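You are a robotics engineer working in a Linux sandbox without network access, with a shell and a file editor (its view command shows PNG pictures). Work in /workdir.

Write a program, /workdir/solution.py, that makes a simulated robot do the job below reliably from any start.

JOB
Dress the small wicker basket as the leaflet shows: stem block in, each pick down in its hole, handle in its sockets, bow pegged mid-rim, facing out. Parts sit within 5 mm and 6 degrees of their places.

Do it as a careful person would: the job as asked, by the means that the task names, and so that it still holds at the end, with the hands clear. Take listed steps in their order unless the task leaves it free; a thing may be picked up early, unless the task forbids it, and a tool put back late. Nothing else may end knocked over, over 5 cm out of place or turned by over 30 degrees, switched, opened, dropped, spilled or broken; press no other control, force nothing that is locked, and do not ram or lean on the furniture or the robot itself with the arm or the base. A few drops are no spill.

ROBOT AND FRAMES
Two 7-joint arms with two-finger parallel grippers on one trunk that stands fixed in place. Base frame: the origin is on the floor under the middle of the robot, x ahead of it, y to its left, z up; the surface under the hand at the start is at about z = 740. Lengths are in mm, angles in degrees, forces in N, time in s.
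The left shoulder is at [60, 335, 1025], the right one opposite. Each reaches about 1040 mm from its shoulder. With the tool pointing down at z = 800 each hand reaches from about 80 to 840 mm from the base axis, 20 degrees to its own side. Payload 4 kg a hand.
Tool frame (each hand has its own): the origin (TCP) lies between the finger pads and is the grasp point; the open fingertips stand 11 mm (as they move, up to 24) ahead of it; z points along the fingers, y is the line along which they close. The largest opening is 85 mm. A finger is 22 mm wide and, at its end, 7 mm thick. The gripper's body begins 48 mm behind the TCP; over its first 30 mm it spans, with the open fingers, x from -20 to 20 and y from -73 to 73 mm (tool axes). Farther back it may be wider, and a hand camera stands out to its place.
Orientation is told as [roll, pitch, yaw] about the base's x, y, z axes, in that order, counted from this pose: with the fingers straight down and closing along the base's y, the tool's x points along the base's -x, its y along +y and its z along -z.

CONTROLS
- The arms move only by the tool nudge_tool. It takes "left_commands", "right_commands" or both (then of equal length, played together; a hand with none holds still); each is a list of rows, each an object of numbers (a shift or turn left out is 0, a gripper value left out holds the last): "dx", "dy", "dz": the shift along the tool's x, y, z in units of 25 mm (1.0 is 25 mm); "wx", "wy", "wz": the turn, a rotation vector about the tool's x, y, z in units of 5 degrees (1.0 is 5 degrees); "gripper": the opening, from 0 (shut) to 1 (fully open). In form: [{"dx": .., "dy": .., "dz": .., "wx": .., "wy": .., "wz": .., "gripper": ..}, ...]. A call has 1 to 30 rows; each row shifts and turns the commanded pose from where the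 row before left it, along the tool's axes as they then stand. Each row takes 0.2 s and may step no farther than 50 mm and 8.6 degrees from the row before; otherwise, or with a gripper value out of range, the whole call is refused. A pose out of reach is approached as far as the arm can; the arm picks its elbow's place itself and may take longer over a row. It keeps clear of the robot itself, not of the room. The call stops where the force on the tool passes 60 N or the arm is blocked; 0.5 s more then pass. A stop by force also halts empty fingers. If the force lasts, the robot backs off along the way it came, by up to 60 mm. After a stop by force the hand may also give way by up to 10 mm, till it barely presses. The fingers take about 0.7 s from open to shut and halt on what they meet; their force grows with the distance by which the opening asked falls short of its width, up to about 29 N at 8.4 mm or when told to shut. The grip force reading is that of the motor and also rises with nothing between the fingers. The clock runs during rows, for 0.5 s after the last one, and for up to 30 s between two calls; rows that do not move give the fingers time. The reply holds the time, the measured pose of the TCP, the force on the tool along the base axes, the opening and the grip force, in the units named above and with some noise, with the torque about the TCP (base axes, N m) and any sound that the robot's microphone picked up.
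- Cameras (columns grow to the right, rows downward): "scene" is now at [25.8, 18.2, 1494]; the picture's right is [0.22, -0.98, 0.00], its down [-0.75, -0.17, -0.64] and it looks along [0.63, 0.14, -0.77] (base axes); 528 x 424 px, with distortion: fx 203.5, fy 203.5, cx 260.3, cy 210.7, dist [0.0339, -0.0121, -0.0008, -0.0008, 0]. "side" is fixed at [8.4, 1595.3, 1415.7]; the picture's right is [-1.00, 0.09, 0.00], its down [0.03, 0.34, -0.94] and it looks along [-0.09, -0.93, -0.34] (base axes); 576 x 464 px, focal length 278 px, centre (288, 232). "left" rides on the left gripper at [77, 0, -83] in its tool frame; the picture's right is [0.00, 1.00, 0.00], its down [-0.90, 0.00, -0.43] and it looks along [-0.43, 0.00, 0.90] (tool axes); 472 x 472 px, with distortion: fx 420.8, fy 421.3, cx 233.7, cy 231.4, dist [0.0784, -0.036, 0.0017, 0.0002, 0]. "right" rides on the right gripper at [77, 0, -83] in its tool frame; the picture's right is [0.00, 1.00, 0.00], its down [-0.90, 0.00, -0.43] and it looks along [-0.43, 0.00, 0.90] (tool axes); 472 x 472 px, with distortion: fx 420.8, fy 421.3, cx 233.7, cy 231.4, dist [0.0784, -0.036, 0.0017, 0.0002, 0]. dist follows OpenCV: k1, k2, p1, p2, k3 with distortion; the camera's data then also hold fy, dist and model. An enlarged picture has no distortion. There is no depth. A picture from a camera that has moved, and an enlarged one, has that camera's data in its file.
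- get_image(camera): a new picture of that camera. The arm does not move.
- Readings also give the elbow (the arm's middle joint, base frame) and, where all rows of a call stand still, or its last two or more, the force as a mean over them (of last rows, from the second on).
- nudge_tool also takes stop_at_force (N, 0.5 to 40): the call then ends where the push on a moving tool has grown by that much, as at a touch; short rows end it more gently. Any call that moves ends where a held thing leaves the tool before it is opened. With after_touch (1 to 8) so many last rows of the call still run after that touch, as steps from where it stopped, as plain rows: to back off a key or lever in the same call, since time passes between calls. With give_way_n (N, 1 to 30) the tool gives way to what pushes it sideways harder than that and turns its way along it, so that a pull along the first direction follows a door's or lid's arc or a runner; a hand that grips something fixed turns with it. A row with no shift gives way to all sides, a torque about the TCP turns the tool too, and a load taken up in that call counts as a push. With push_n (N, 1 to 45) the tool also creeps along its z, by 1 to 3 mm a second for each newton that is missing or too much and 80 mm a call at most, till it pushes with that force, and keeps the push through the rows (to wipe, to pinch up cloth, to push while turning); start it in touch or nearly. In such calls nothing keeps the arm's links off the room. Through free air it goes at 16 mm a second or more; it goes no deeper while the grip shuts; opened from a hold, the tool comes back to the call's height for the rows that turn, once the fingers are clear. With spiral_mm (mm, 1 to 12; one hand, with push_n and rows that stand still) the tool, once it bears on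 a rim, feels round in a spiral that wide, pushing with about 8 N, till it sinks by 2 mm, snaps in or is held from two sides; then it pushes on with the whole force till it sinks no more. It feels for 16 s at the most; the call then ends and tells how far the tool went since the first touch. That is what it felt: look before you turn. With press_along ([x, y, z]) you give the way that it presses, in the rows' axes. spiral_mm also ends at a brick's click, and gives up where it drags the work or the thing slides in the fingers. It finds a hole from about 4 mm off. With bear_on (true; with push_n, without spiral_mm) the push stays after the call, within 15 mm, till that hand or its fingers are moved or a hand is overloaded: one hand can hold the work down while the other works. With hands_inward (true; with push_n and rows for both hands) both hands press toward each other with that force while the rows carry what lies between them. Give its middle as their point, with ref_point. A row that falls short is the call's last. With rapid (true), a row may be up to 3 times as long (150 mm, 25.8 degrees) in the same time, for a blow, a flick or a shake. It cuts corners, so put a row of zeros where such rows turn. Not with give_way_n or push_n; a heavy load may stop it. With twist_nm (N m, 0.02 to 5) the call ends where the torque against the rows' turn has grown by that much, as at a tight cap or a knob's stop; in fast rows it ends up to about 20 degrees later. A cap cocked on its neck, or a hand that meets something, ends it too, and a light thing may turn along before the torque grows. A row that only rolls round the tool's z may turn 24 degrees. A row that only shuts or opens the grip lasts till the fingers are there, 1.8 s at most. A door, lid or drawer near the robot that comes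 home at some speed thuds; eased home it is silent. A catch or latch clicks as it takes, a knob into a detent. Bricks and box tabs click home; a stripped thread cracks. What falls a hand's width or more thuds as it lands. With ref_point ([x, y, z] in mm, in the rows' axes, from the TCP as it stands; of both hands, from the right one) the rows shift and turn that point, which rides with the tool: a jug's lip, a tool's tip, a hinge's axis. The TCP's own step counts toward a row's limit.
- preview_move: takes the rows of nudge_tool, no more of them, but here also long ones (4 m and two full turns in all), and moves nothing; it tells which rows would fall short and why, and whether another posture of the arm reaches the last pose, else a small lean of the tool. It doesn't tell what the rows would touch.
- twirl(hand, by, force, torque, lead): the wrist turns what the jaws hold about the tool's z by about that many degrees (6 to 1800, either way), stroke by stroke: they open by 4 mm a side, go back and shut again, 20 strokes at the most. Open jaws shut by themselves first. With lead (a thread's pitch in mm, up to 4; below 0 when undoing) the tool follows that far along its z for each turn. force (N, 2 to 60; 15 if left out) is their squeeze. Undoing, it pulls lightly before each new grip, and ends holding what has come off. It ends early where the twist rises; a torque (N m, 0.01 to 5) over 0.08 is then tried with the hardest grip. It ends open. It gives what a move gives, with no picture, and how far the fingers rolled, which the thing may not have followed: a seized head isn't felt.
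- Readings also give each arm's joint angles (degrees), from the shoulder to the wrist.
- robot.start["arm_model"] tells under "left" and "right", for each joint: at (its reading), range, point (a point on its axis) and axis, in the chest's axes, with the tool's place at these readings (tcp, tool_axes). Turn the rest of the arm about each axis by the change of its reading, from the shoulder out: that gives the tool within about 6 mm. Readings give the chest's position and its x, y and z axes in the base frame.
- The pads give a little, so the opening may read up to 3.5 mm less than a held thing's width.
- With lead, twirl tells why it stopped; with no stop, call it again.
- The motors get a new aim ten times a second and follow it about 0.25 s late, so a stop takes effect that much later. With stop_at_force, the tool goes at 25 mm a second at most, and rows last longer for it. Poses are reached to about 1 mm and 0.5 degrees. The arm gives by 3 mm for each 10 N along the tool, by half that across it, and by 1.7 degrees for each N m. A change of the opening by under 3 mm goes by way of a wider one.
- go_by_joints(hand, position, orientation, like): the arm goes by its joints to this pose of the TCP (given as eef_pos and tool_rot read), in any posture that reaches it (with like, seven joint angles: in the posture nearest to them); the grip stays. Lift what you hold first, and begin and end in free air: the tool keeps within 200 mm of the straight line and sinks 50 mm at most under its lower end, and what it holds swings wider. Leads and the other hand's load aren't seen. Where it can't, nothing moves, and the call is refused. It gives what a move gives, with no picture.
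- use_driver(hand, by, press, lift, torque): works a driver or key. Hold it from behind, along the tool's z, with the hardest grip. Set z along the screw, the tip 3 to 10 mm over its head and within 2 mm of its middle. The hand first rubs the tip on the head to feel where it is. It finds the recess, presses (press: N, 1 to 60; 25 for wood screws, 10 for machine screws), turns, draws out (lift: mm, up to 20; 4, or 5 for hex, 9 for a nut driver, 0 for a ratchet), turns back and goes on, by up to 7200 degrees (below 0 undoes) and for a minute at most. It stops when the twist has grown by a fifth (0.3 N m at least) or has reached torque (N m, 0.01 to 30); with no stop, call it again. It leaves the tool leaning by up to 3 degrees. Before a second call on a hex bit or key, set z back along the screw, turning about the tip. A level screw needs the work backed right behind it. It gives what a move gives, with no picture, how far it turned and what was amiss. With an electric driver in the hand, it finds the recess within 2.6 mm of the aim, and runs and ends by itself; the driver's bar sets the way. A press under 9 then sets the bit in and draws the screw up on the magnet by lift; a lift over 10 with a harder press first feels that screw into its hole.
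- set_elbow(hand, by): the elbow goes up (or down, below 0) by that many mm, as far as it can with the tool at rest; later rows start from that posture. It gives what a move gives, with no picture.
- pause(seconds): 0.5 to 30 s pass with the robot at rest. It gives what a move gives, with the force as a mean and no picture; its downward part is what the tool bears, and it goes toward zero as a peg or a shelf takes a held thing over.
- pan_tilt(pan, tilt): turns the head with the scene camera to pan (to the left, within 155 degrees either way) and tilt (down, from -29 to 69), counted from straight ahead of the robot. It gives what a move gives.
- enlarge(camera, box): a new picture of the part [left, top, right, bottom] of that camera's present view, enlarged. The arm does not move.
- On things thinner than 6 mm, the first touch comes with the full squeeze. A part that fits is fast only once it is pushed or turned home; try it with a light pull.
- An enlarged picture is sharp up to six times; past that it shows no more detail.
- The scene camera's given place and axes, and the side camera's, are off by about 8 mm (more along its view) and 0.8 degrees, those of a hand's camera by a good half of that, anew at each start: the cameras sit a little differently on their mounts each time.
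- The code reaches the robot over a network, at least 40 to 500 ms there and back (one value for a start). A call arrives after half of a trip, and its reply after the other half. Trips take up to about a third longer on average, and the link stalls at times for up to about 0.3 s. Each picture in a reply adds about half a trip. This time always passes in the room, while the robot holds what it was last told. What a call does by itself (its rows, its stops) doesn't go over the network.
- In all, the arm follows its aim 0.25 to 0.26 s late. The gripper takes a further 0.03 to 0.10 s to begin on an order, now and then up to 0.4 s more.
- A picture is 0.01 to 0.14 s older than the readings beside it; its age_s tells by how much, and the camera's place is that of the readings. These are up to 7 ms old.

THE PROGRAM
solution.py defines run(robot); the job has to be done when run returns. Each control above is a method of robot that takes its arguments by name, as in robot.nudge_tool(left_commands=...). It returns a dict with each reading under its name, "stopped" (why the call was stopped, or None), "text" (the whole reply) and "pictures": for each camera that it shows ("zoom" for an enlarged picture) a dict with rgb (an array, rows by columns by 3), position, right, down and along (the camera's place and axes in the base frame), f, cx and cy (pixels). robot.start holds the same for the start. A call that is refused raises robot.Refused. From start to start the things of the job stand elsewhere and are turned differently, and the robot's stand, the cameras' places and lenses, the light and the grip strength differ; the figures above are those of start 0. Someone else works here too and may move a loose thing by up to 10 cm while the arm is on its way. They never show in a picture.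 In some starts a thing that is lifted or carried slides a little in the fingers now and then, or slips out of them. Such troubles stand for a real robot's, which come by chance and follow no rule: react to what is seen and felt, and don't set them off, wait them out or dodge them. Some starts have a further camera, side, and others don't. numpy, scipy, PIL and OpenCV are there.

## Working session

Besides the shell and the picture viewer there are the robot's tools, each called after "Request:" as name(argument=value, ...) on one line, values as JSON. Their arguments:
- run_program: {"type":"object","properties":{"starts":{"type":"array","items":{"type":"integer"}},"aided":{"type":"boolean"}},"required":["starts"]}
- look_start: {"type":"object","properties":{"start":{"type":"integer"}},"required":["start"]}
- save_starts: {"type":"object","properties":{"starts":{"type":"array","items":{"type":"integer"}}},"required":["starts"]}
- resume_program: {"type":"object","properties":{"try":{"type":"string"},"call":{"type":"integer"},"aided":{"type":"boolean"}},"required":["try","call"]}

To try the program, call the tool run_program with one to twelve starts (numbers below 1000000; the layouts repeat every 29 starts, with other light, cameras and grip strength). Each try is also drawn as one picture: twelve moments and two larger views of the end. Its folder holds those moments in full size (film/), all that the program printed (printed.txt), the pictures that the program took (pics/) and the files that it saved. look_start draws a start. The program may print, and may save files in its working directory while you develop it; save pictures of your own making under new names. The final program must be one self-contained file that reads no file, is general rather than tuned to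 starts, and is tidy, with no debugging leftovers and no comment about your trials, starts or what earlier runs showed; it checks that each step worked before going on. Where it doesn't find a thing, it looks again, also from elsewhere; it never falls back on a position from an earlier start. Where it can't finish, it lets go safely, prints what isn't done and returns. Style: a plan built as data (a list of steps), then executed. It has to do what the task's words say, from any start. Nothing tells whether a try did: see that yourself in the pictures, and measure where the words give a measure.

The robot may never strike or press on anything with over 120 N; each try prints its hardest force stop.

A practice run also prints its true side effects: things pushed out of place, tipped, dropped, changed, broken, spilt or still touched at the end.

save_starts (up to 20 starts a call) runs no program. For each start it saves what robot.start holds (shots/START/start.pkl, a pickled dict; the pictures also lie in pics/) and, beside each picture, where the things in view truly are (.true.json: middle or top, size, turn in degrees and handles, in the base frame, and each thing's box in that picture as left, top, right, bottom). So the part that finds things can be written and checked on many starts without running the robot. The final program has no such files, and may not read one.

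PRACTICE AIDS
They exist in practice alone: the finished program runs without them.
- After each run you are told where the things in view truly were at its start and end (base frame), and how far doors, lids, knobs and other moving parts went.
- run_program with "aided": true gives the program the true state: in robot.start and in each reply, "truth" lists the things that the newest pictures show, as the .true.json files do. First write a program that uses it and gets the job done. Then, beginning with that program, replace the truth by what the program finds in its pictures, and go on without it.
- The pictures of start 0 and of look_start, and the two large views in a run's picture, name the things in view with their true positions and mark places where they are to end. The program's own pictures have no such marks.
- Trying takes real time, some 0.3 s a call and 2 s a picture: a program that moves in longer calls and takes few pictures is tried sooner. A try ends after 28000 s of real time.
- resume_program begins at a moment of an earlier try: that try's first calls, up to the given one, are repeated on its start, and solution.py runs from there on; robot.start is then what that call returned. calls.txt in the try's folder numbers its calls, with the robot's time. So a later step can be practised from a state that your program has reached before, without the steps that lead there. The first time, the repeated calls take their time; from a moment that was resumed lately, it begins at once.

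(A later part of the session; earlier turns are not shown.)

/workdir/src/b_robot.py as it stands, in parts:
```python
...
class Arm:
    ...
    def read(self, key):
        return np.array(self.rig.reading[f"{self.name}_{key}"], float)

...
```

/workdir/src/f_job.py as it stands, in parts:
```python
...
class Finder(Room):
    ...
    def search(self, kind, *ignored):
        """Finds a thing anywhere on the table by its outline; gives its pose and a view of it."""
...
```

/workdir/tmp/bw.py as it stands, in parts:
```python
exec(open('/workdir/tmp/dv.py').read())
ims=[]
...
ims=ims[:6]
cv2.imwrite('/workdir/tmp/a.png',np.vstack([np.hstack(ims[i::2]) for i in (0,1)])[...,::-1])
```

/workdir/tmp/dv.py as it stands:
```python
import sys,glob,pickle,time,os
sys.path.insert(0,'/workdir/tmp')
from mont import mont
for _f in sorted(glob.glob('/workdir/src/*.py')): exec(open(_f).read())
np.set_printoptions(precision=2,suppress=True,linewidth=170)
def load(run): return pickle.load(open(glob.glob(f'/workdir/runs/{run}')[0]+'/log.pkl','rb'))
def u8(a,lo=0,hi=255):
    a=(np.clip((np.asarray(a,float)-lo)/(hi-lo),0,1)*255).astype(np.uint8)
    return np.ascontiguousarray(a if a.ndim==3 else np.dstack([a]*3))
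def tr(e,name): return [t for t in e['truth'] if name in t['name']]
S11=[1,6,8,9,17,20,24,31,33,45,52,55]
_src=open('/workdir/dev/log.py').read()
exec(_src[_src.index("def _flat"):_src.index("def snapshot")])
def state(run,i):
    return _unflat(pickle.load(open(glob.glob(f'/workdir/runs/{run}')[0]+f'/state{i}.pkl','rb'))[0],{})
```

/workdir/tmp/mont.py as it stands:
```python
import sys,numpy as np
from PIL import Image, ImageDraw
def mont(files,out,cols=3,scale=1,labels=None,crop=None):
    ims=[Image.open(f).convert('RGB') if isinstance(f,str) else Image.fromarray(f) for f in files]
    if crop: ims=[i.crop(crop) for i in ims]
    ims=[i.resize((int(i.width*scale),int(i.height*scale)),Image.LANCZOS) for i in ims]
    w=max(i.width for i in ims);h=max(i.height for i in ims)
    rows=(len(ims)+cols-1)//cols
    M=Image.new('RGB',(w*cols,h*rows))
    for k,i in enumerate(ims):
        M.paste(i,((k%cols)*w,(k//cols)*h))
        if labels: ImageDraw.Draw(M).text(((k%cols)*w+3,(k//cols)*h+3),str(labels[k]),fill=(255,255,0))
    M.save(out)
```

Request:
run_program(starts=[121,126,127,128,129,131,134,137,141,143])

```text
start 121: the program ran to its end; ended at 725 s after 450 calls; force stops 0; side effects: none; picture: runs/039_start121/film.png
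truly, at the start (base frame, mm): small wicker basket middle [595.0, 135.0, 795.0], turned -87.0 degrees; drilled stem block middle [449.0, 112.0, 762.0], turned -96.0 degrees; red berry pick middle [495.0, -141.0, 827.0], turned -90.0 degrees; cotton boll pick middle [420.0, 383.0, 825.0], turned -90.0 degrees; yellow star pick middle [421.0, -64.0, 833.0], turned -90.0 degrees; yellow star pick middle [496.0, 460.0, 833.0], turned -90.0 degrees; cotton boll pick middle [420.0, -141.0, 825.0], turned -90.0 degrees; red berry pick middle [421.0, 459.0, 827.0], turned -90.0 degrees; eucalyptus pick middle [494.0, 383.0, 835.0], turned -90.0 degrees; willow leaf pick middle [569.0, -64.0, 853.0], turned -90.0 degrees; willow leaf pick middle [569.0, 460.0, 853.0], turned -90.0 degrees; willow leaf pick middle [569.0, -140.0, 853.0], turned -90.0 degrees; willow leaf pick middle [569.0, 385.0, 853.0], turned -90.0 degrees; eucalyptus pick middle [494.0, -65.0, 835.0], turned -90.0 degrees; twisted basket handle middle [555.0, 558.0, 849.0], turned 0.0 degrees; pegged gingham bow middle [539.0, -238.0, 826.0], turned -90.0 degrees
truly, at the end (base frame, mm): small wicker basket middle [592.0, 136.0, 795.0], turned -86.0 degrees; drilled stem block middle [592.0, 136.0, 768.0], turned -86.0 degrees; red berry pick middle [581.0, 41.0, 834.0], turned -89.0 degrees; cotton boll pick middle [567.0, 206.0, 831.0], turned -85.0 degrees; yellow star pick middle [574.0, 124.0, 840.0], turned -85.0 degrees; yellow star pick middle [572.0, 167.0, 840.0], turned -91.0 degrees; cotton boll pick middle [577.0, 83.0, 832.0], turned -85.0 degrees; red berry pick middle [566.0, 248.0, 834.0], turned -84.0 degrees; eucalyptus pick middle [602.0, 229.0, 842.0], turned -86.0 degrees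; willow leaf pick middle [607.0, 147.0, 860.0], turned -85.0 degrees; willow leaf pick middle [616.0, 62.0, 860.0], turned -86.0 degrees; willow leaf pick middle [612.0, 108.0, 860.0], turned -91.0 degrees; willow leaf pick middle [607.0, 190.0, 860.0], turned -86.0 degrees; eucalyptus pick middle [617.0, 20.0, 842.0], turned -84.0 degrees; twisted basket handle middle [592.0, 136.0, 911.0], turned -86.0 degrees; pegged gingham bow middle [532.0, 130.0, 824.0], turned -86.0 degrees
The basket is dressed.

start 126: the program ran to its end; ended at 795 s after 475 calls; force stops 0; side effects: none; picture: runs/039_start126/film.png
truly, at the start (base frame, mm): small wicker basket middle [616.0, 135.0, 795.0], turned -94.0 degrees; drilled stem block middle [421.0, 202.0, 762.0], turned -99.0 degrees; red berry pick middle [495.0, -141.0, 827.0], turned -90.0 degrees; cotton boll pick middle [420.0, 383.0, 825.0], turned -90.0 degrees; yellow star pick middle [421.0, -64.0, 833.0], turned -90.0 degrees; yellow star pick middle [496.0, 460.0, 833.0], turned -90.0 degrees; cotton boll pick middle [420.0, -141.0, 825.0], turned -90.0 degrees; red berry pick middle [421.0, 459.0, 827.0], turned -90.0 degrees; eucalyptus pick middle [494.0, 383.0, 835.0], turned -90.0 degrees; willow leaf pick middle [569.0, -64.0, 853.0], turned -90.0 degrees; willow leaf pick middle [569.0, 460.0, 853.0], turned -90.0 degrees; willow leaf pick middle [569.0, -140.0, 853.0], turned -90.0 degrees; willow leaf pick middle [569.0, 385.0, 853.0], turned -90.0 degrees; eucalyptus pick middle [494.0, -65.0, 835.0], turned -90.0 degrees; twisted basket handle middle [555.0, 558.0, 849.0], turned 0.0 degrees; pegged gingham bow middle [539.0, -238.0, 826.0], turned -90.0 degrees
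truly, at the end (base frame, mm): small wicker basket middle [614.0, 136.0, 795.0], turned -95.0 degrees; drilled stem block middle [614.0, 135.0, 768.0], turned -95.0 degrees; red berry pick middle [589.0, 44.0, 834.0], turned -100.0 degrees; cotton boll pick middle [601.0, 210.0, 831.0], turned -95.0 degrees; yellow star pick middle [597.0, 127.0, 840.0], turned -91.0 degrees; yellow star pick middle [600.0, 167.0, 840.0], turned -91.0 degrees; cotton boll pick middle [593.0, 85.0, 831.0], turned -95.0 degrees; red berry pick middle [606.0, 250.0, 834.0], turned -94.0 degrees; eucalyptus pick middle [639.0, 226.0, 842.0], turned -96.0 degrees; willow leaf pick middle [633.0, 142.0, 860.0], turned -95.0 degrees; willow leaf pick middle [625.0, 63.0, 860.0], turned -94.0 degrees; willow leaf pick middle [629.0, 101.0, 860.0], turned -94.0 degrees; willow leaf pick middle [636.0, 189.0, 860.0], turned -94.0 degrees; eucalyptus pick middle [621.0, 18.0, 842.0], turned -94.0 degrees; twisted basket handle middle [614.0, 136.0, 911.0], turned -95.0 degrees; pegged gingham bow middle [554.0, 139.0, 824.0], turned -95.0 degrees
willow pick in hole 2: the willow missed its hole
The basket is dressed.

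start 127: the program ran to its end; ended at 876 s after 582 calls; force stops 0; side effects: none; picture: runs/039_start127/film.png
truly, at the start (base frame, mm): small wicker basket middle [619.0, 150.0, 795.0], turned -92.0 degrees; drilled stem block middle [404.0, 124.0, 762.0], turned -94.0 degrees; red berry pick middle [495.0, -141.0, 827.0], turned -90.0 degrees; cotton boll pick middle [420.0, 383.0, 825.0], turned -90.0 degrees; yellow star pick middle [421.0, -64.0, 833.0], turned -90.0 degrees; yellow star pick middle [496.0, 460.0, 833.0], turned -90.0 degrees; cotton boll pick middle [420.0, -141.0, 825.0], turned -90.0 degrees; red berry pick middle [421.0, 459.0, 827.0], turned -90.0 degrees; eucalyptus pick middle [494.0, 383.0, 835.0], turned -90.0 degrees; willow leaf pick middle [569.0, -64.0, 853.0], turned -90.0 degrees; willow leaf pick middle [569.0, 460.0, 853.0], turned -90.0 degrees; willow leaf pick middle [569.0, -140.0, 853.0], turned -90.0 degrees; willow leaf pick middle [569.0, 385.0, 853.0], turned -90.0 degrees; eucalyptus pick middle [494.0, -65.0, 835.0], turned -90.0 degrees; twisted basket handle middle [555.0, 558.0, 849.0], turned 0.0 degrees; pegged gingham bow middle [539.0, -238.0, 826.0], turned -90.0 degrees
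truly, at the end (base frame, mm): small wicker basket middle [617.0, 149.0, 795.0], turned -93.0 degrees; drilled stem block middle [616.0, 148.0, 768.0], turned -93.0 degrees; red berry pick middle [594.0, 56.0, 834.0], turned -97.0 degrees; cotton boll pick middle [602.0, 223.0, 832.0], turned -93.0 degrees; yellow star pick middle [599.0, 139.0, 840.0], turned -93.0 degrees; yellow star pick middle [598.0, 181.0, 840.0], turned -91.0 degrees; cotton boll pick middle [596.0, 98.0, 832.0], turned -95.0 degrees; red berry pick middle [604.0, 263.0, 834.0], turned -91.0 degrees; eucalyptus pick middle [638.0, 240.0, 842.0], turned -93.0 degrees; willow leaf pick middle [634.0, 115.0, 860.0], turned -94.0 degrees; willow leaf pick middle [635.0, 202.0, 860.0], turned -92.0 degrees; willow leaf pick middle [632.0, 73.0, 860.0], turned -93.0 degrees; willow leaf pick middle [633.0, 160.0, 860.0], turned -90.0 degrees; eucalyptus pick middle [627.0, 31.0, 842.0], turned -92.0 degrees; twisted basket handle middle [617.0, 149.0, 911.0], turned -93.0 degrees; pegged gingham bow middle [556.0, 149.0, 824.0], turned -93.0 degrees
stem block in: the fingers did not get the block
willow pick in hole 3: the willow missed its hole
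willow pick in hole 2: the willow missed its hole
eucalyptus pick in hole 6: the eucalyptus missed its hole
cotton pick in hole 11: the cotton missed its hole
star pick in hole 9: the star left the fingers
The basket is dressed.

start 128: the program ran to its end; ended at 815 s after 516 calls; force stops 0; side effects: none; picture: runs/039_start128/film.png
truly, at the start (base frame, mm): small wicker basket middle [611.0, 150.0, 795.0], turned -99.0 degrees; drilled stem block middle [407.0, 156.0, 762.0], turned -88.0 degrees; red berry pick middle [495.0, -141.0, 827.0], turned -90.0 degrees; cotton boll pick middle [420.0, 383.0, 825.0], turned -90.0 degrees; yellow star pick middle [421.0, -64.0, 833.0], turned -90.0 degrees; yellow star pick middle [496.0, 460.0, 833.0], turned -90.0 degrees; cotton boll pick middle [420.0, -141.0, 825.0], turned -90.0 degrees; red berry pick middle [421.0, 459.0, 827.0], turned -90.0 degrees; eucalyptus pick middle [494.0, 383.0, 835.0], turned -90.0 degrees; willow leaf pick middle [569.0, -64.0, 853.0], turned -90.0 degrees; willow leaf pick middle [569.0, 460.0, 853.0], turned -90.0 degrees; willow leaf pick middle [569.0, -140.0, 853.0], turned -90.0 degrees; willow leaf pick middle [569.0, 385.0, 853.0], turned -90.0 degrees; eucalyptus pick middle [494.0, -65.0, 835.0], turned -90.0 degrees; twisted basket handle middle [555.0, 558.0, 849.0], turned 0.0 degrees; pegged gingham bow middle [539.0, -238.0, 826.0], turned -90.0 degrees
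truly, at the end (base frame, mm): small wicker basket middle [612.0, 151.0, 795.0], turned -99.0 degrees; drilled stem block middle [611.0, 150.0, 768.0], turned -99.0 degrees; red berry pick middle [579.0, 58.0, 834.0], turned -104.0 degrees; cotton boll pick middle [605.0, 226.0, 832.0], turned -99.0 degrees; yellow star pick middle [592.0, 143.0, 840.0], turned -99.0 degrees; yellow star pick middle [598.0, 183.0, 840.0], turned -99.0 degrees; cotton boll pick middle [584.0, 102.0, 832.0], turned -99.0 degrees; red berry pick middle [611.0, 265.0, 834.0], turned -98.0 degrees; eucalyptus pick middle [642.0, 243.0, 842.0], turned -97.0 degrees; willow leaf pick middle [632.0, 160.0, 860.0], turned -83.0 degrees; willow leaf pick middle [615.0, 76.0, 860.0], turned -98.0 degrees; willow leaf pick middle [627.0, 116.0, 860.0], turned -99.0 degrees; willow leaf pick middle [635.0, 202.0, 860.0], turned -98.0 degrees; eucalyptus pick middle [609.0, 33.0, 842.0], turned -100.0 degrees; twisted basket handle middle [612.0, 151.0, 911.0], turned -99.0 degrees; pegged gingham bow middle [552.0, 157.0, 824.0], turned -99.0 degrees
willow pick in hole 3: the willow missed its hole
willow pick in hole 4: the willow missed its hole
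willow pick in hole 2: the willow missed its hole
eucalyptus pick in hole 1: the eucalyptus missed its hole
The basket is dressed.

start 129: the program ran to its end; ended at 2654 s after 1709 calls; force stops 0; side effects: none; picture: runs/039_start129/film.png
truly, at the start (base frame, mm): small wicker basket middle [658.0, 117.0, 795.0], turned -90.0 degrees; drilled stem block middle [483.0, 95.0, 762.0], turned -83.0 degrees; red berry pick middle [545.0, -191.0, 827.0], turned -90.0 degrees; cotton boll pick middle [470.0, 333.0, 825.0], turned -90.0 degrees; yellow star pick middle [471.0, -114.0, 833.0], turned -90.0 degrees; yellow star pick middle [546.0, 410.0, 833.0], turned -90.0 degrees; cotton boll pick middle [470.0, -191.0, 825.0], turned -90.0 degrees; red berry pick middle [471.0, 409.0, 827.0], turned -90.0 degrees; eucalyptus pick middle [544.0, 333.0, 835.0], turned -90.0 degrees; willow leaf pick middle [619.0, -114.0, 853.0], turned -90.0 degrees; willow leaf pick middle [619.0, 410.0, 853.0], turned -90.0 degrees; willow leaf pick middle [619.0, -190.0, 853.0], turned -90.0 degrees; willow leaf pick middle [619.0, 335.0, 853.0], turned -90.0 degrees; eucalyptus pick middle [544.0, -115.0, 835.0], turned -90.0 degrees; twisted basket handle middle [605.0, 508.0, 849.0], turned 0.0 degrees; pegged gingham bow middle [589.0, -288.0, 826.0], turned -90.0 degrees
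truly, at the end (base frame, mm): small wicker basket middle [657.0, 117.0, 795.0], turned -90.0 degrees; drilled stem block middle [658.0, 117.0, 768.0], turned -90.0 degrees; red berry pick middle [640.0, 23.0, 834.0], turned -93.0 degrees; cotton boll pick middle [640.0, 191.0, 832.0], turned -91.0 degrees; yellow star pick middle [658.0, 146.0, 799.0], turned 121.0 degrees; yellow star pick middle [639.0, 149.0, 840.0], turned -90.0 degrees; cotton boll pick middle [639.0, 65.0, 832.0], turned -95.0 degrees; red berry pick middle [641.0, 230.0, 834.0], turned -90.0 degrees; eucalyptus pick middle [677.0, 210.0, 842.0], turned -88.0 degrees; willow leaf pick middle [675.0, 83.0, 860.0], turned -100.0 degrees; willow leaf pick middle [678.0, 168.0, 860.0], turned -90.0 degrees; willow leaf pick middle [674.0, 45.0, 860.0], turned -92.0 degrees; willow leaf pick middle [677.0, 129.0, 860.0], turned -86.0 degrees; eucalyptus pick middle [673.0, 1.0, 842.0], turned -90.0 degrees; twisted basket handle middle [605.0, 508.0, 849.0], turned 0.0 degrees; pegged gingham bow middle [589.0, -288.0, 826.0], turned -90.0 degrees
willow pick in hole 3: the willow missed its hole
cotton pick in hole 8: the cotton missed its hole
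cotton pick in hole 11: the cotton missed its hole
berry pick in hole 12: the berry missed its hole
star pick in hole 10: the star missed its hole
star pick in hole 10: the star left the fingers
star pick in hole 10: the star is not to be seen
star pick in hole 10: the star is not to be seen
star pick in hole 10: the star is not to be seen
star pick in hole 10: the star is not to be seen
star pick in hole 10: the star is not to be seen
star pick in hole 10: the star is not to be seen
star pick in hole 10: the star is not to be seen
star pick in hole 10: the star is not to be seen
star pick in hole 10: the star is not to be seen
Not done: star pick in hole 10; handle in its sockets; bow pegged mid-rim

start 131: the program ran to its end; ended at 707 s after 457 calls; force stops 0; side effects: none; picture: runs/039_start131/film.png
truly, at the start (base frame, mm): small wicker basket middle [606.0, 162.0, 795.0], turned -92.0 degrees; drilled stem block middle [462.0, 183.0, 762.0], turned -99.0 degrees; red berry pick middle [495.0, -141.0, 827.0], turned -90.0 degrees; cotton boll pick middle [420.0, 383.0, 825.0], turned -90.0 degrees; yellow star pick middle [421.0, -64.0, 833.0], turned -90.0 degrees; yellow star pick middle [496.0, 460.0, 833.0], turned -90.0 degrees; cotton boll pick middle [420.0, -141.0, 825.0], turned -90.0 degrees; red berry pick middle [421.0, 459.0, 827.0], turned -90.0 degrees; eucalyptus pick middle [494.0, 383.0, 835.0], turned -90.0 degrees; willow leaf pick middle [569.0, -64.0, 853.0], turned -90.0 degrees; willow leaf pick middle [569.0, 460.0, 853.0], turned -90.0 degrees; willow leaf pick middle [569.0, -140.0, 853.0], turned -90.0 degrees; willow leaf pick middle [569.0, 385.0, 853.0], turned -90.0 degrees; eucalyptus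 pick middle [494.0, -65.0, 835.0], turned -90.0 degrees; twisted basket handle middle [555.0, 558.0, 849.0], turned 0.0 degrees; pegged gingham bow middle [539.0, -238.0, 826.0], turned -90.0 degrees
truly, at the end (base frame, mm): small wicker basket middle [595.0, 163.0, 795.0], turned -94.0 degrees; drilled stem block middle [594.0, 164.0, 768.0], turned -94.0 degrees; red berry pick middle [568.0, 72.0, 834.0], turned -99.0 degrees; cotton boll pick middle [581.0, 239.0, 832.0], turned -94.0 degrees; yellow star pick middle [575.0, 155.0, 840.0], turned -94.0 degrees; yellow star pick middle [578.0, 198.0, 840.0], turned -91.0 degrees; cotton boll pick middle [572.0, 113.0, 832.0], turned -93.0 degrees; red berry pick middle [586.0, 278.0, 834.0], turned -94.0 degrees; eucalyptus pick middle [619.0, 255.0, 842.0], turned -95.0 degrees; willow leaf pick middle [609.0, 129.0, 860.0], turned -94.0 degrees; willow leaf pick middle [618.0, 215.0, 860.0], turned -96.0 degrees; willow leaf pick middle [609.0, 90.0, 860.0], turned -93.0 degrees; willow leaf pick middle [611.0, 175.0, 860.0], turned -95.0 degrees; eucalyptus pick middle [601.0, 48.0, 842.0], turned -93.0 degrees; twisted basket handle middle [594.0, 163.0, 911.0], turned -94.0 degrees; pegged gingham bow middle [534.0, 164.0, 824.0], turned -94.0 degrees
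The basket is dressed.

start 134: the program ran to its end; ended at 948 s after 601 calls; force stops 0; side effects: none; picture: runs/039_start134/film.png
truly, at the start (base frame, mm): small wicker basket middle [606.0, 155.0, 795.0], turned -90.0 degrees; drilled stem block middle [443.0, 164.0, 762.0], turned -85.0 degrees; red berry pick middle [495.0, -141.0, 827.0], turned -90.0 degrees; cotton boll pick middle [420.0, 383.0, 825.0], turned -90.0 degrees; yellow star pick middle [421.0, -64.0, 833.0], turned -90.0 degrees; yellow star pick middle [496.0, 460.0, 833.0], turned -90.0 degrees; cotton boll pick middle [420.0, -141.0, 825.0], turned -90.0 degrees; red berry pick middle [421.0, 459.0, 827.0], turned -90.0 degrees; eucalyptus pick middle [494.0, 383.0, 835.0], turned -90.0 degrees; willow leaf pick middle [569.0, -64.0, 853.0], turned -90.0 degrees; willow leaf pick middle [569.0, 460.0, 853.0], turned -90.0 degrees; willow leaf pick middle [569.0, -140.0, 853.0], turned -90.0 degrees; willow leaf pick middle [569.0, 385.0, 853.0], turned -90.0 degrees; eucalyptus pick middle [494.0, -65.0, 835.0], turned -90.0 degrees; twisted basket handle middle [555.0, 558.0, 849.0], turned 0.0 degrees; pegged gingham bow middle [539.0, -238.0, 826.0], turned -90.0 degrees
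truly, at the end (base frame, mm): small wicker basket middle [599.0, 155.0, 795.0], turned -92.0 degrees; drilled stem block middle [599.0, 156.0, 768.0], turned -92.0 degrees; red berry pick middle [578.0, 63.0, 834.0], turned -97.0 degrees; cotton boll pick middle [583.0, 231.0, 832.0], turned -92.0 degrees; yellow star pick middle [582.0, 147.0, 840.0], turned -92.0 degrees; yellow star pick middle [581.0, 189.0, 840.0], turned -90.0 degrees; cotton boll pick middle [579.0, 103.0, 831.0], turned -92.0 degrees; red berry pick middle [586.0, 270.0, 834.0], turned -91.0 degrees; eucalyptus pick middle [618.0, 248.0, 842.0], turned -92.0 degrees; willow leaf pick middle [616.0, 122.0, 860.0], turned -96.0 degrees; willow leaf pick middle [618.0, 210.0, 860.0], turned -87.0 degrees; willow leaf pick middle [615.0, 84.0, 860.0], turned -91.0 degrees; willow leaf pick middle [618.0, 164.0, 860.0], turned -93.0 degrees; eucalyptus pick middle [614.0, 39.0, 842.0], turned -91.0 degrees; twisted basket handle middle [599.0, 155.0, 911.0], turned -92.0 degrees; pegged gingham bow middle [539.0, 154.0, 824.0], turned -92.0 degrees
stem block in: the block left the fingers
stem block in: the stem block has been moved
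willow pick in hole 4: the willow missed its hole
willow pick in hole 2: the willow missed its hole
willow pick in hole 2: the willow missed its hole
The basket is dressed.

start 137: the program ran to its end; ended at 1173 s after 613 calls; force stops 0; side effects: none; picture: runs/039_start137/film.png
truly, at the start (base frame, mm): small wicker basket middle [661.0, 185.0, 795.0], turned -86.0 degrees; drilled stem block middle [515.0, 213.0, 762.0], turned -87.0 degrees; red berry pick middle [595.0, -141.0, 827.0], turned -90.0 degrees; cotton boll pick middle [520.0, 383.0, 825.0], turned -90.0 degrees; yellow star pick middle [521.0, -64.0, 833.0], turned -90.0 degrees; yellow star pick middle [596.0, 460.0, 833.0], turned -90.0 degrees; cotton boll pick middle [520.0, -141.0, 825.0], turned -90.0 degrees; red berry pick middle [521.0, 459.0, 827.0], turned -90.0 degrees; eucalyptus pick middle [594.0, 383.0, 835.0], turned -90.0 degrees; willow leaf pick middle [669.0, -64.0, 853.0], turned -90.0 degrees; willow leaf pick middle [669.0, 460.0, 853.0], turned -90.0 degrees; willow leaf pick middle [669.0, -140.0, 853.0], turned -90.0 degrees; willow leaf pick middle [669.0, 385.0, 853.0], turned -90.0 degrees; eucalyptus pick middle [594.0, -65.0, 835.0], turned -90.0 degrees; twisted basket handle middle [655.0, 558.0, 849.0], turned 0.0 degrees; pegged gingham bow middle [639.0, -238.0, 826.0], turned -90.0 degrees
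truly, at the end (base frame, mm): small wicker basket middle [659.0, 184.0, 795.0], turned -87.0 degrees; drilled stem block middle [659.0, 185.0, 768.0], turned -87.0 degrees; red berry pick middle [644.0, 88.0, 834.0], turned -95.0 degrees; cotton boll pick middle [639.0, 258.0, 831.0], turned -88.0 degrees; yellow star pick middle [641.0, 172.0, 840.0], turned -88.0 degrees; yellow star pick middle [640.0, 215.0, 840.0], turned -92.0 degrees; cotton boll pick middle [643.0, 133.0, 832.0], turned -87.0 degrees; red berry pick middle [636.0, 298.0, 834.0], turned -88.0 degrees; eucalyptus pick middle [673.0, 279.0, 842.0], turned -87.0 degrees; willow leaf pick middle [680.0, 157.0, 860.0], turned -88.0 degrees; willow leaf pick middle [673.0, 237.0, 860.0], turned -88.0 degrees; willow leaf pick middle [683.0, 113.0, 860.0], turned -92.0 degrees; willow leaf pick middle [676.0, 195.0, 860.0], turned -80.0 degrees; eucalyptus pick middle [680.0, 72.0, 842.0], turned -87.0 degrees; twisted basket handle middle [659.0, 184.0, 911.0], turned -87.0 degrees; pegged gingham bow middle [599.0, 177.0, 824.0], turned -87.0 degrees
stem block in: the block left the fingers
willow pick in hole 3: the willow missed its hole
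berry pick in hole 7: the berry missed its hole
berry pick in hole 12: the berry missed its hole
star pick in hole 10: the star missed its hole
The basket is dressed.

start 141: the program ran to its end; ended at 708 s after 470 calls; force stops 0; side effects: none; picture: runs/039_start141/film.png
truly, at the start (base frame, mm): small wicker basket middle [581.0, 154.0, 795.0], turned -84.0 degrees; drilled stem block middle [433.0, 135.0, 762.0], turned -100.0 degrees; red berry pick middle [495.0, -141.0, 827.0], turned -90.0 degrees; cotton boll pick middle [420.0, 383.0, 825.0], turned -90.0 degrees; yellow star pick middle [421.0, -64.0, 833.0], turned -90.0 degrees; yellow star pick middle [496.0, 460.0, 833.0], turned -90.0 degrees; cotton boll pick middle [420.0, -141.0, 825.0], turned -90.0 degrees; red berry pick middle [421.0, 459.0, 827.0], turned -90.0 degrees; eucalyptus pick middle [494.0, 383.0, 835.0], turned -90.0 degrees; willow leaf pick middle [569.0, -64.0, 853.0], turned -90.0 degrees; willow leaf pick middle [569.0, 460.0, 853.0], turned -90.0 degrees; willow leaf pick middle [569.0, -140.0, 853.0], turned -90.0 degrees; willow leaf pick middle [569.0, 385.0, 853.0], turned -90.0 degrees; eucalyptus pick middle [494.0, -65.0, 835.0], turned -90.0 degrees; twisted basket handle middle [555.0, 558.0, 849.0], turned 0.0 degrees; pegged gingham bow middle [539.0, -238.0, 826.0], turned -90.0 degrees
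truly, at the end (base frame, mm): small wicker basket middle [570.0, 152.0, 795.0], turned -84.0 degrees; drilled stem block middle [570.0, 151.0, 768.0], turned -84.0 degrees; red berry pick middle [561.0, 53.0, 834.0], turned -94.0 degrees; cotton boll pick middle [545.0, 223.0, 832.0], turned -84.0 degrees; yellow star pick middle [554.0, 138.0, 840.0], turned -83.0 degrees; yellow star pick middle [549.0, 181.0, 840.0], turned -84.0 degrees; cotton boll pick middle [557.0, 98.0, 832.0], turned -84.0 degrees; red berry pick middle [542.0, 263.0, 834.0], turned -82.0 degrees; eucalyptus pick middle [577.0, 246.0, 842.0], turned -81.0 degrees; willow leaf pick middle [594.0, 122.0, 860.0], turned -82.0 degrees; willow leaf pick middle [584.0, 204.0, 860.0], turned -86.0 degrees; willow leaf pick middle [598.0, 80.0, 860.0], turned -82.0 degrees; willow leaf pick middle [589.0, 165.0, 860.0], turned -83.0 degrees; eucalyptus pick middle [597.0, 37.0, 842.0], turned -81.0 degrees; twisted basket handle middle [570.0, 152.0, 911.0], turned -84.0 degrees; pegged gingham bow middle [511.0, 143.0, 824.0], turned -84.0 degrees
eucalyptus pick in hole 1: the eucalyptus missed its hole
The basket is dressed.

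start 143: the program ran to its end; ended at 872 s after 516 calls; force stops 0; side effects: none; picture: runs/039_start143/film.png
truly, at the start (base frame, mm): small wicker basket middle [569.0, 70.0, 795.0], turned -96.0 degrees; drilled stem block middle [422.0, 66.0, 762.0], turned -82.0 degrees; red berry pick middle [495.0, -241.0, 827.0], turned -90.0 degrees; cotton boll pick middle [420.0, 283.0, 825.0], turned -90.0 degrees; yellow star pick middle [421.0, -164.0, 833.0], turned -90.0 degrees; yellow star pick middle [496.0, 360.0, 833.0], turned -90.0 degrees; cotton boll pick middle [420.0, -241.0, 825.0], turned -90.0 degrees; red berry pick middle [421.0, 359.0, 827.0], turned -90.0 degrees; eucalyptus pick middle [494.0, 283.0, 835.0], turned -90.0 degrees; willow leaf pick middle [569.0, -164.0, 853.0], turned -90.0 degrees; willow leaf pick middle [569.0, 360.0, 853.0], turned -90.0 degrees; willow leaf pick middle [569.0, -240.0, 853.0], turned -90.0 degrees; willow leaf pick middle [569.0, 285.0, 853.0], turned -90.0 degrees; eucalyptus pick middle [494.0, -165.0, 835.0], turned -90.0 degrees; twisted basket handle middle [555.0, 458.0, 849.0], turned 0.0 degrees; pegged gingham bow middle [539.0, -338.0, 826.0], turned -90.0 degrees
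truly, at the end (base frame, mm): small wicker basket middle [562.0, 72.0, 795.0], turned -96.0 degrees; drilled stem block middle [561.0, 71.0, 768.0], turned -95.0 degrees; red berry pick middle [536.0, -22.0, 834.0], turned -99.0 degrees; cotton boll pick middle [550.0, 146.0, 832.0], turned -95.0 degrees; yellow star pick middle [541.0, 64.0, 840.0], turned -91.0 degrees; yellow star pick middle [548.0, 105.0, 840.0], turned -92.0 degrees; cotton boll pick middle [538.0, 21.0, 832.0], turned -95.0 degrees; red berry pick middle [555.0, 186.0, 834.0], turned -94.0 degrees; eucalyptus pick middle [586.0, 162.0, 842.0], turned -96.0 degrees; willow leaf pick middle [574.0, 39.0, 860.0], turned -96.0 degrees; willow leaf pick middle [587.0, 122.0, 860.0], turned -96.0 degrees; willow leaf pick middle [571.0, -1.0, 860.0], turned -96.0 degrees; willow leaf pick middle [581.0, 83.0, 860.0], turned -96.0 degrees; eucalyptus pick middle [569.0, -46.0, 842.0], turned -86.0 degrees; twisted basket handle middle [562.0, 71.0, 911.0], turned -96.0 degrees; pegged gingham bow middle [502.0, 76.0, 824.0], turned -96.0 degrees
willow pick in hole 2: the willow missed its hole
eucalyptus pick in hole 6: the eucalyptus missed its hole
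berry pick in hole 12: the berry missed its hole
The basket is dressed.
```

```bash
cd /workdir && cp -r src src_039 && for s in 121 126 127 128 129 131 134 137 141 143; do echo "== $s"; grep -E "END|SLIP|poke|seated|STOP|SOUND" runs/039_start$s/out.txt | cut -c1-190; done
```

```text
== 121
 162 seated 0.87
 718 poke False -3.07 [-2.9 -1.   0. ]
 725 END []
== 126
 175 seated 0.58
 787 poke False -3.20 [-2.1  0.6  0.3]
 794 END []
== 127
 179 seated 0.49
 690 SLIP stopped in row 7 (left hand): the held thing left the tool; the commanded pose is now the measured one 0.30 [495.5 428.7 980.2] [495.6 460.3 817.2]
 869 poke False -2.79 [-2.9  0.3  1.5]
 876 END []
== 128
 161 seated 0.58
 808 poke False -3.06 [-3.2  0.8  0.6]
 815 END []
== 129
 183 seated 1.62
 783 SLIP stopped in row 13 (left hand): the held thing left the tool; the commanded pose is now the measured one 0.10 [ 563.    99.6 1025.3] [579.7  75.4 864.3]
2653 END []
== 131
 157 seated 0.96
 700 poke False -2.95 [-2.1 -0.8  0.2]
 707 END []
== 134
 154 SOUND heard thud
 154 SLIP stopped in row 8 (left hand): the held thing left the tool; the commanded pose is now the measured one 0.10 [553.9 157.1 924.6] [553.6 157.8 867.6]
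 266 seated 1.60
 940 poke False -2.41 [-3.6 -0.4  0.6]
 947 END []
== 137
 276 SLIP stopped in row 6 (left hand): the held thing left the tool; the commanded pose is now the measured one 0.00 [515.6 213.6 855.6] [515.8 213.7 800. ]
 334 seated 1.19
1164 poke False -3.49 [-3.5  0.1  0.5]
1172 END []
== 141
 158 seated 1.22
 702 poke False -3.12 [-2.2 -0.3  0.7]
 708 END []
== 143
 161 seated 1.46
 864 poke False -2.62 [-2.9  0.5  0.2]
 872 END []
```

```bash
cd /workdir && grep -n "star pick in hole 10" runs/039_start129/out.txt | head -2; awk '/== .* star pick in hole 10/{f=1} f' runs/039_start129/out.txt | grep -v "is_at" | head -60 | cut -c1-170; for s in 126 127 128 129 134 137 141 143; do echo "== $s"; grep -E "^ *[0-9]+ (hold|in|TROUBLE) " runs/039_start$s/out.txt | grep -B1 -A2 TROUBLE | grep -v "^--" | cut -c6-70 | tr '\n' '|' | sed 's/TROUBLE the //g; s/ missed its hole//g; s/  */ /g' | cut -c1-700; echo; done
```

```text
139: 728 == 18 star pick in hole 10 call 430 pic 58
319:1899 == 32 star pick in hole 10 call 1206 pic 249
 728 == 18 star pick in hole 10 call 430 pic 58
 739 basket [658.  115.9 740. ] -0.26 0.77
 739 hole 9 2 [-1.   0.6  0. ]
 739 take star left az 0.00 tilt 10.00 at 151.00 drop 3 base block lean 10.00
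 749 gripped False 38.00 [0.2 0.2 0.7]
 752 lean 14.00
 762 in [-0.9  0.2 32.8]
 764 TROUBLE the star missed its hole
 780 sightings 3
 780 hold [[ 1.4 -9.5  2.8]] 0.09
 780 lean 14.00
 783 SLIP stopped in row 13 (left hand): the held thing left the tool; the commanded pose is now the measured one 0.10 [ 563.    99.6 1025.3] [579.7  75.4 864.3]
 783 TROUBLE the star left the fingers
 788 basket [658.  116.1 740. ] -0.26 0.96
 807 likeness 0.43
 832 found star 0.17 (array([624.2, 198.1, 844.4]), np.float64(174.93436616348043))
 832 by joints left [  -9.4    8.   -50.6  131.2   95.6   31.6 -111.3]
 862 likeness 0.30
 892 likeness 0.29
 892 by joints right [108.2  -2.5  16.7 121.1  57.1  66.2 -97.8]
 928 likeness 0.31
 957 likeness 0.00
 985 likeness 0.00
 985 FALLEN star from [579.7  75.4 864.3] [] est False pics 62
 985 TROUBLE the star is not to be seen
 993 basket [657.9 116.6 740. ] -0.32 0.95
1014 likeness 0.44
1045 found star 0.25 (array([653.8, 160.1, 800.9]), np.float64(78.67854109998306))
1045 by joints left [-121.7   -5.5 -150.4  131.5  -76.6  -17.    63.1]
1077 likeness 0.30
1105 likeness 0.31
1105 by joints right [ 126.1   -3.9   32.7  123.1   58.4   67.5 -100.3]
1140 likeness 0.31
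1168 likeness 0.00
1194 likeness 0.00
1194 FALLEN star from [579.7  75.4 864.3] [] est False pics 98
1194 TROUBLE the star is not to be seen
1205 basket [657.9 116.  740. ] -0.28 0.96
1226 likeness 0.40
1255 found star 0.25 (array([636.5, 182. , 849.9]), np.float64(155.33336341633387))
1255 by joints left [ -86.3   -9.9 -111.1  131.1  -77.5   -9.7   61.7]
1290 likeness 0.29
1319 likeness 0.30
1350 likeness 0.30
1374 likeness 0.00
1405 likeness 0.00
1405 FALLEN star from [579.7  75.4 864.3] [] est False pics 134
1405 TROUBLE the star is not to be seen
1405 by joints left [-150.5    9.3 -121.7  124.4  -50.9   26.8   83.3]
1418 basket [657.9 116.3 740. ] -0.26 0.96
1440 likeness 0.47
1465 found star 0.27 (array([653.2, 161. , 800.9]), np.float64(78.93695704876731))
1465 by joints left [  -3.8    6.2  -43.7  131.    94.3   29.2 -110.2]
1493 likeness 0.36
1519 found star 0.27 (array([636.4, 177.5, 854.8]), np.float64(154.0446111381022))
1519 by joints left [  55.    12.6   11.2  132.6   95.9   33.  -136.4]
1552 likeness 0.35
1552 by joints right [ 128.    -4.    34.6  122.5   58.3   68.  -100. ]
1592 found star 0.21 (array([622.1, 197.3, 860.4]), np.float64(176.41729717901018))
1592 by joints left [-117.2   -5.8 -153.9  129.3   83.6   28.2 -116.8]
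== 126
in [-0.8 -1. 31.3]|willow|hold [[1.9 1.8 0.9]] 0.04|in [-0.1 -0.5 1.4]|

== 127
fingers did not get the block|in [ 0.9 -0.2 35.7]|willow|hold [[-4.1 -4.8 0.8]] 0.09|in [0.4 0.2 2.5]|in [-1. -1. 31.]|willow|hold [[2.2 1.5 1.8]] 0.05|in [0.4 0.1 2.3]|in [ 0.2 -0.3 35.8]|eucalyptus|hold [[-6.2 1.8 0.4]] 0.12|in [ 1. -0.4 2. ]|in [ 0.5 -0.5 32.8]|cotton|hold [[ 0.4 -0.4 2.4]] 0.21|in [-0.4 0.3 3.3]|in [0.8 0.3 3.4]|star left the fingers|in [ 0.2 0. 15.2]|in [ 1.2 -0.4 -2.2]|

== 128
in [ 0.7 -0.3 39.6]|willow|hold [[-18.8 -5.5 -3.1]] 0.04|in [-0.6 -0.9 2.4]|in [ 1. -0.5 34.1]|willow|hold [[-14.6 1.5 1.8]] 0.06|in [ 1.2 -0.8 1.8]|in [ 1. -0. 33.9]|willow|hold [[10.2 1.2 2.3]] 0.11|in [ 0.2 -0.5 2.1]|in [-1. 0.6 32.8]|eucalyptus|hold [[ 1.2 -2.3 1. ]] 0.05|in [-0.4 -0. 2.7]|

== 129
in [ 1.2 0.5 32.7]|willow|hold [[ -4. -15. 3.2]] 0.26|in [0.1 0.1 1.8]|in [ 0.1 0.6 31.6]|cotton|hold [[-1.3 0.1 2.3]] 0.23|in [ 0.8 -0.3 33.9]|in [ 0.1 0.3 31.8]|cotton|hold [[-0.5 -0.4 2.4]] 0.17|in [ 0.5 -0.3 3.3]|in [ 0.6 -0.3 31.8]|berry|hold [[0.6 0.6 1.1]] 0.09|in [ 0.7 0.4 10. ]|in [-0.9 0.2 32.8]|star|hold [[ 1.4 -9.5 2.8]] 0.09|star left the fingers|star is not to be seen|star is not to be seen|star is not to be seen|star is not to be seen|star is not to be seen|in [-0.8 0.8 1.9]|star is not to be seen|star is not to be seen|star is not to be seen|star is not to be seen|

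== 134
block left the fingers|stem block has been moved|in [ 0.3 -0.4 1. ]|in [-0.8 -1.1 30.7]|willow|hold [[3.1 1.4 0.4]] 0.03|in [0.5 0.6 0.4]|in [ 0.5 1.3 30.8]|willow|hold [[-0.5 -0.5 -0.2]] 0.05|in [ 0.8 0.4 33.7]|in [ 2.3 -2. 33.8]|willow|hold [[-14.9 -7.5 5.4]] 1.73|hold [[-2.4 -8. -4.1]] 0.07|

== 137
block left the fingers|in [ 1.5 -0.6 33.9]|willow|hold [[6.8 7.6 2.6]] 0.15|in [-0.1 -0.8 2.5]|in [-0.1 -0.1 34.8]|berry|hold [[ 1.1 -2.3 0.3]] 0.30|in [0.5 0.7 2.8]|in [ 0.7 -0.2 31.7]|berry|hold [[-1.1 -0.2 1.7]] 0.09|in [ 0.1 -0.5 15.4]|in [ 1.2 -0.1 33.7]|star|hold [[-0.8 11.6 2.3]] 0.05|in [ 0.3 -0.2 3. ]|

== 141
in [ 0.8 -1.1 34.5]|eucalyptus|hold [[ 3.4 -0. 1.4]] 0.14|in [ 0.3 -0.4 2.1]|

== 143
in [-0.2 -0.4 31.5]|willow|hold [[-1.3 0.6 1.7]] 0.07|in [ 2.3 -1. 2.2]|in [-0.6 0.4 32.7]|eucalyptus|hold [[-2. -0.2 0.5]] 0.09|in [1.4 0.2 1.5]|in [ 0.6 0. 33.1]|berry|hold [[-1. 0.2 0.3]] 0.11|in [ 0.2 -1. 11.6]|
```

```bash
cd /workdir && for r in 021 028 032 033 034 039; do python - "$r" <<'EOF'
import sys,glob,re,numpy as np
n=small=big=0; L=[]
for f in glob.glob(f'/workdir/runs/{sys.argv[1]}_*/out.txt'):
    T=open(f).read().split('\n'); last=None
    for i,l in enumerate(T):
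        w=l.split()
        if len(w)>2 and w[1]=='take' and w[2] not in('block','bow','handle'): n+=1; last=w; first=True
        if 'missed its hole' in l and last and first:
            first=False
            h=[x for x in T[i:i+8] if ' hold ' in x]
            if h:
                v=np.array(re.search(r'\[\[(.*?)\]',h[0]).group(1).split(),float)
                if np.hypot(*v[:2])<3.6: small+=1; L.append(f.split('start')[1][:3].strip('/o')+last[2][:3]+last[3][0]+last[7])
                else: big+=1
print(sys.argv[1],n,'small',small,'big',big,L)
EOF
done; python - <<'EOF'
from PIL import Image
import glob
ims=[]
for s in (121,126,127,128,129,131,134,137,141,143):
    im=Image.open(f'/workdir/runs/039_start{s}/film.png'); 
    ims.append(im)
print(ims[0].size); print(sorted(glob.glob('/workdir/runs/039_start121/film/*')))
EOF
```

```text
021 0 small 0 big 0 []
028 74 small 6 big 3 ['23berr10.00', '37cotl15.00', '37stal20.00', '51berl10.00', '35eucl15.00', '46will45.00']
032 49 small 4 big 2 ['35stal10.00', '19cotl15.00', '19star50.00', '49stal10.00']
033 60 small 0 big 1 []
034 0 small 0 big 0 []
039 121 small 15 big 9 ['126will10.00', '134will15.00', '134will10.00', '141eucl10.00', '128eucl10.00', '127will10.00', '127cotl15.00', '143will10.00', '143eucr10.00', '143berr10.00', '137berl10.00', '137berl25.00', '129cotl10.00', '129cotl20.00', '129berr15.00']
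(1280, 1000)
['/workdir/runs/039_start121/film/00_0s.png', '/workdir/runs/039_start121/film/01_27s.png', '/workdir/runs/039_start121/film/02_63s.png', '/workdir/runs/039_start121/film/03_94s.png', '/workdir/runs/039_start121/film/04_137s.png', '/workdir/runs/039_start121/film/05_172s.png', '/workdir/runs/039_start121/film/06_244s.png', '/workdir/runs/039_start121/film/07_304s.png', '/workdir/runs/039_start121/film/08_422s.png', '/workdir/runs/039_start121/film/09_520s.png', '/workdir/runs/039_start121/film/10_678s.png', '/workdir/runs/039_start121/film/11_725s.png']
```

```bash
cd /workdir && cat > tmp/en.py <<'EOF'
exec(open('/workdir/tmp/dv.py').read())
ims=[]
for s in (121,126,127,128,129,131,134,137,141,143):
    im=load(f'039_start{s}')[-1]['pic']['rgb'][...,:3].copy(); im=cv2.resize(im,(440,352),interpolation=cv2.INTER_AREA); cv2.putText(im,str(s),(3,18),0,0.6,(255,0,0),2); ims.append(im)
L=load('039_start129')
for i in (63,68): ims.append(cv2.resize(L[i]['pic']['rgb'][60:412,16:456,:3],(440,352)))
cv2.imwrite('/workdir/tmp/a.png',np.vstack([np.hstack(ims[i:i+4]) for i in (0,4,8)])[...,::-1])
EOF
python tmp/en.py
```

```text
(no output)
```

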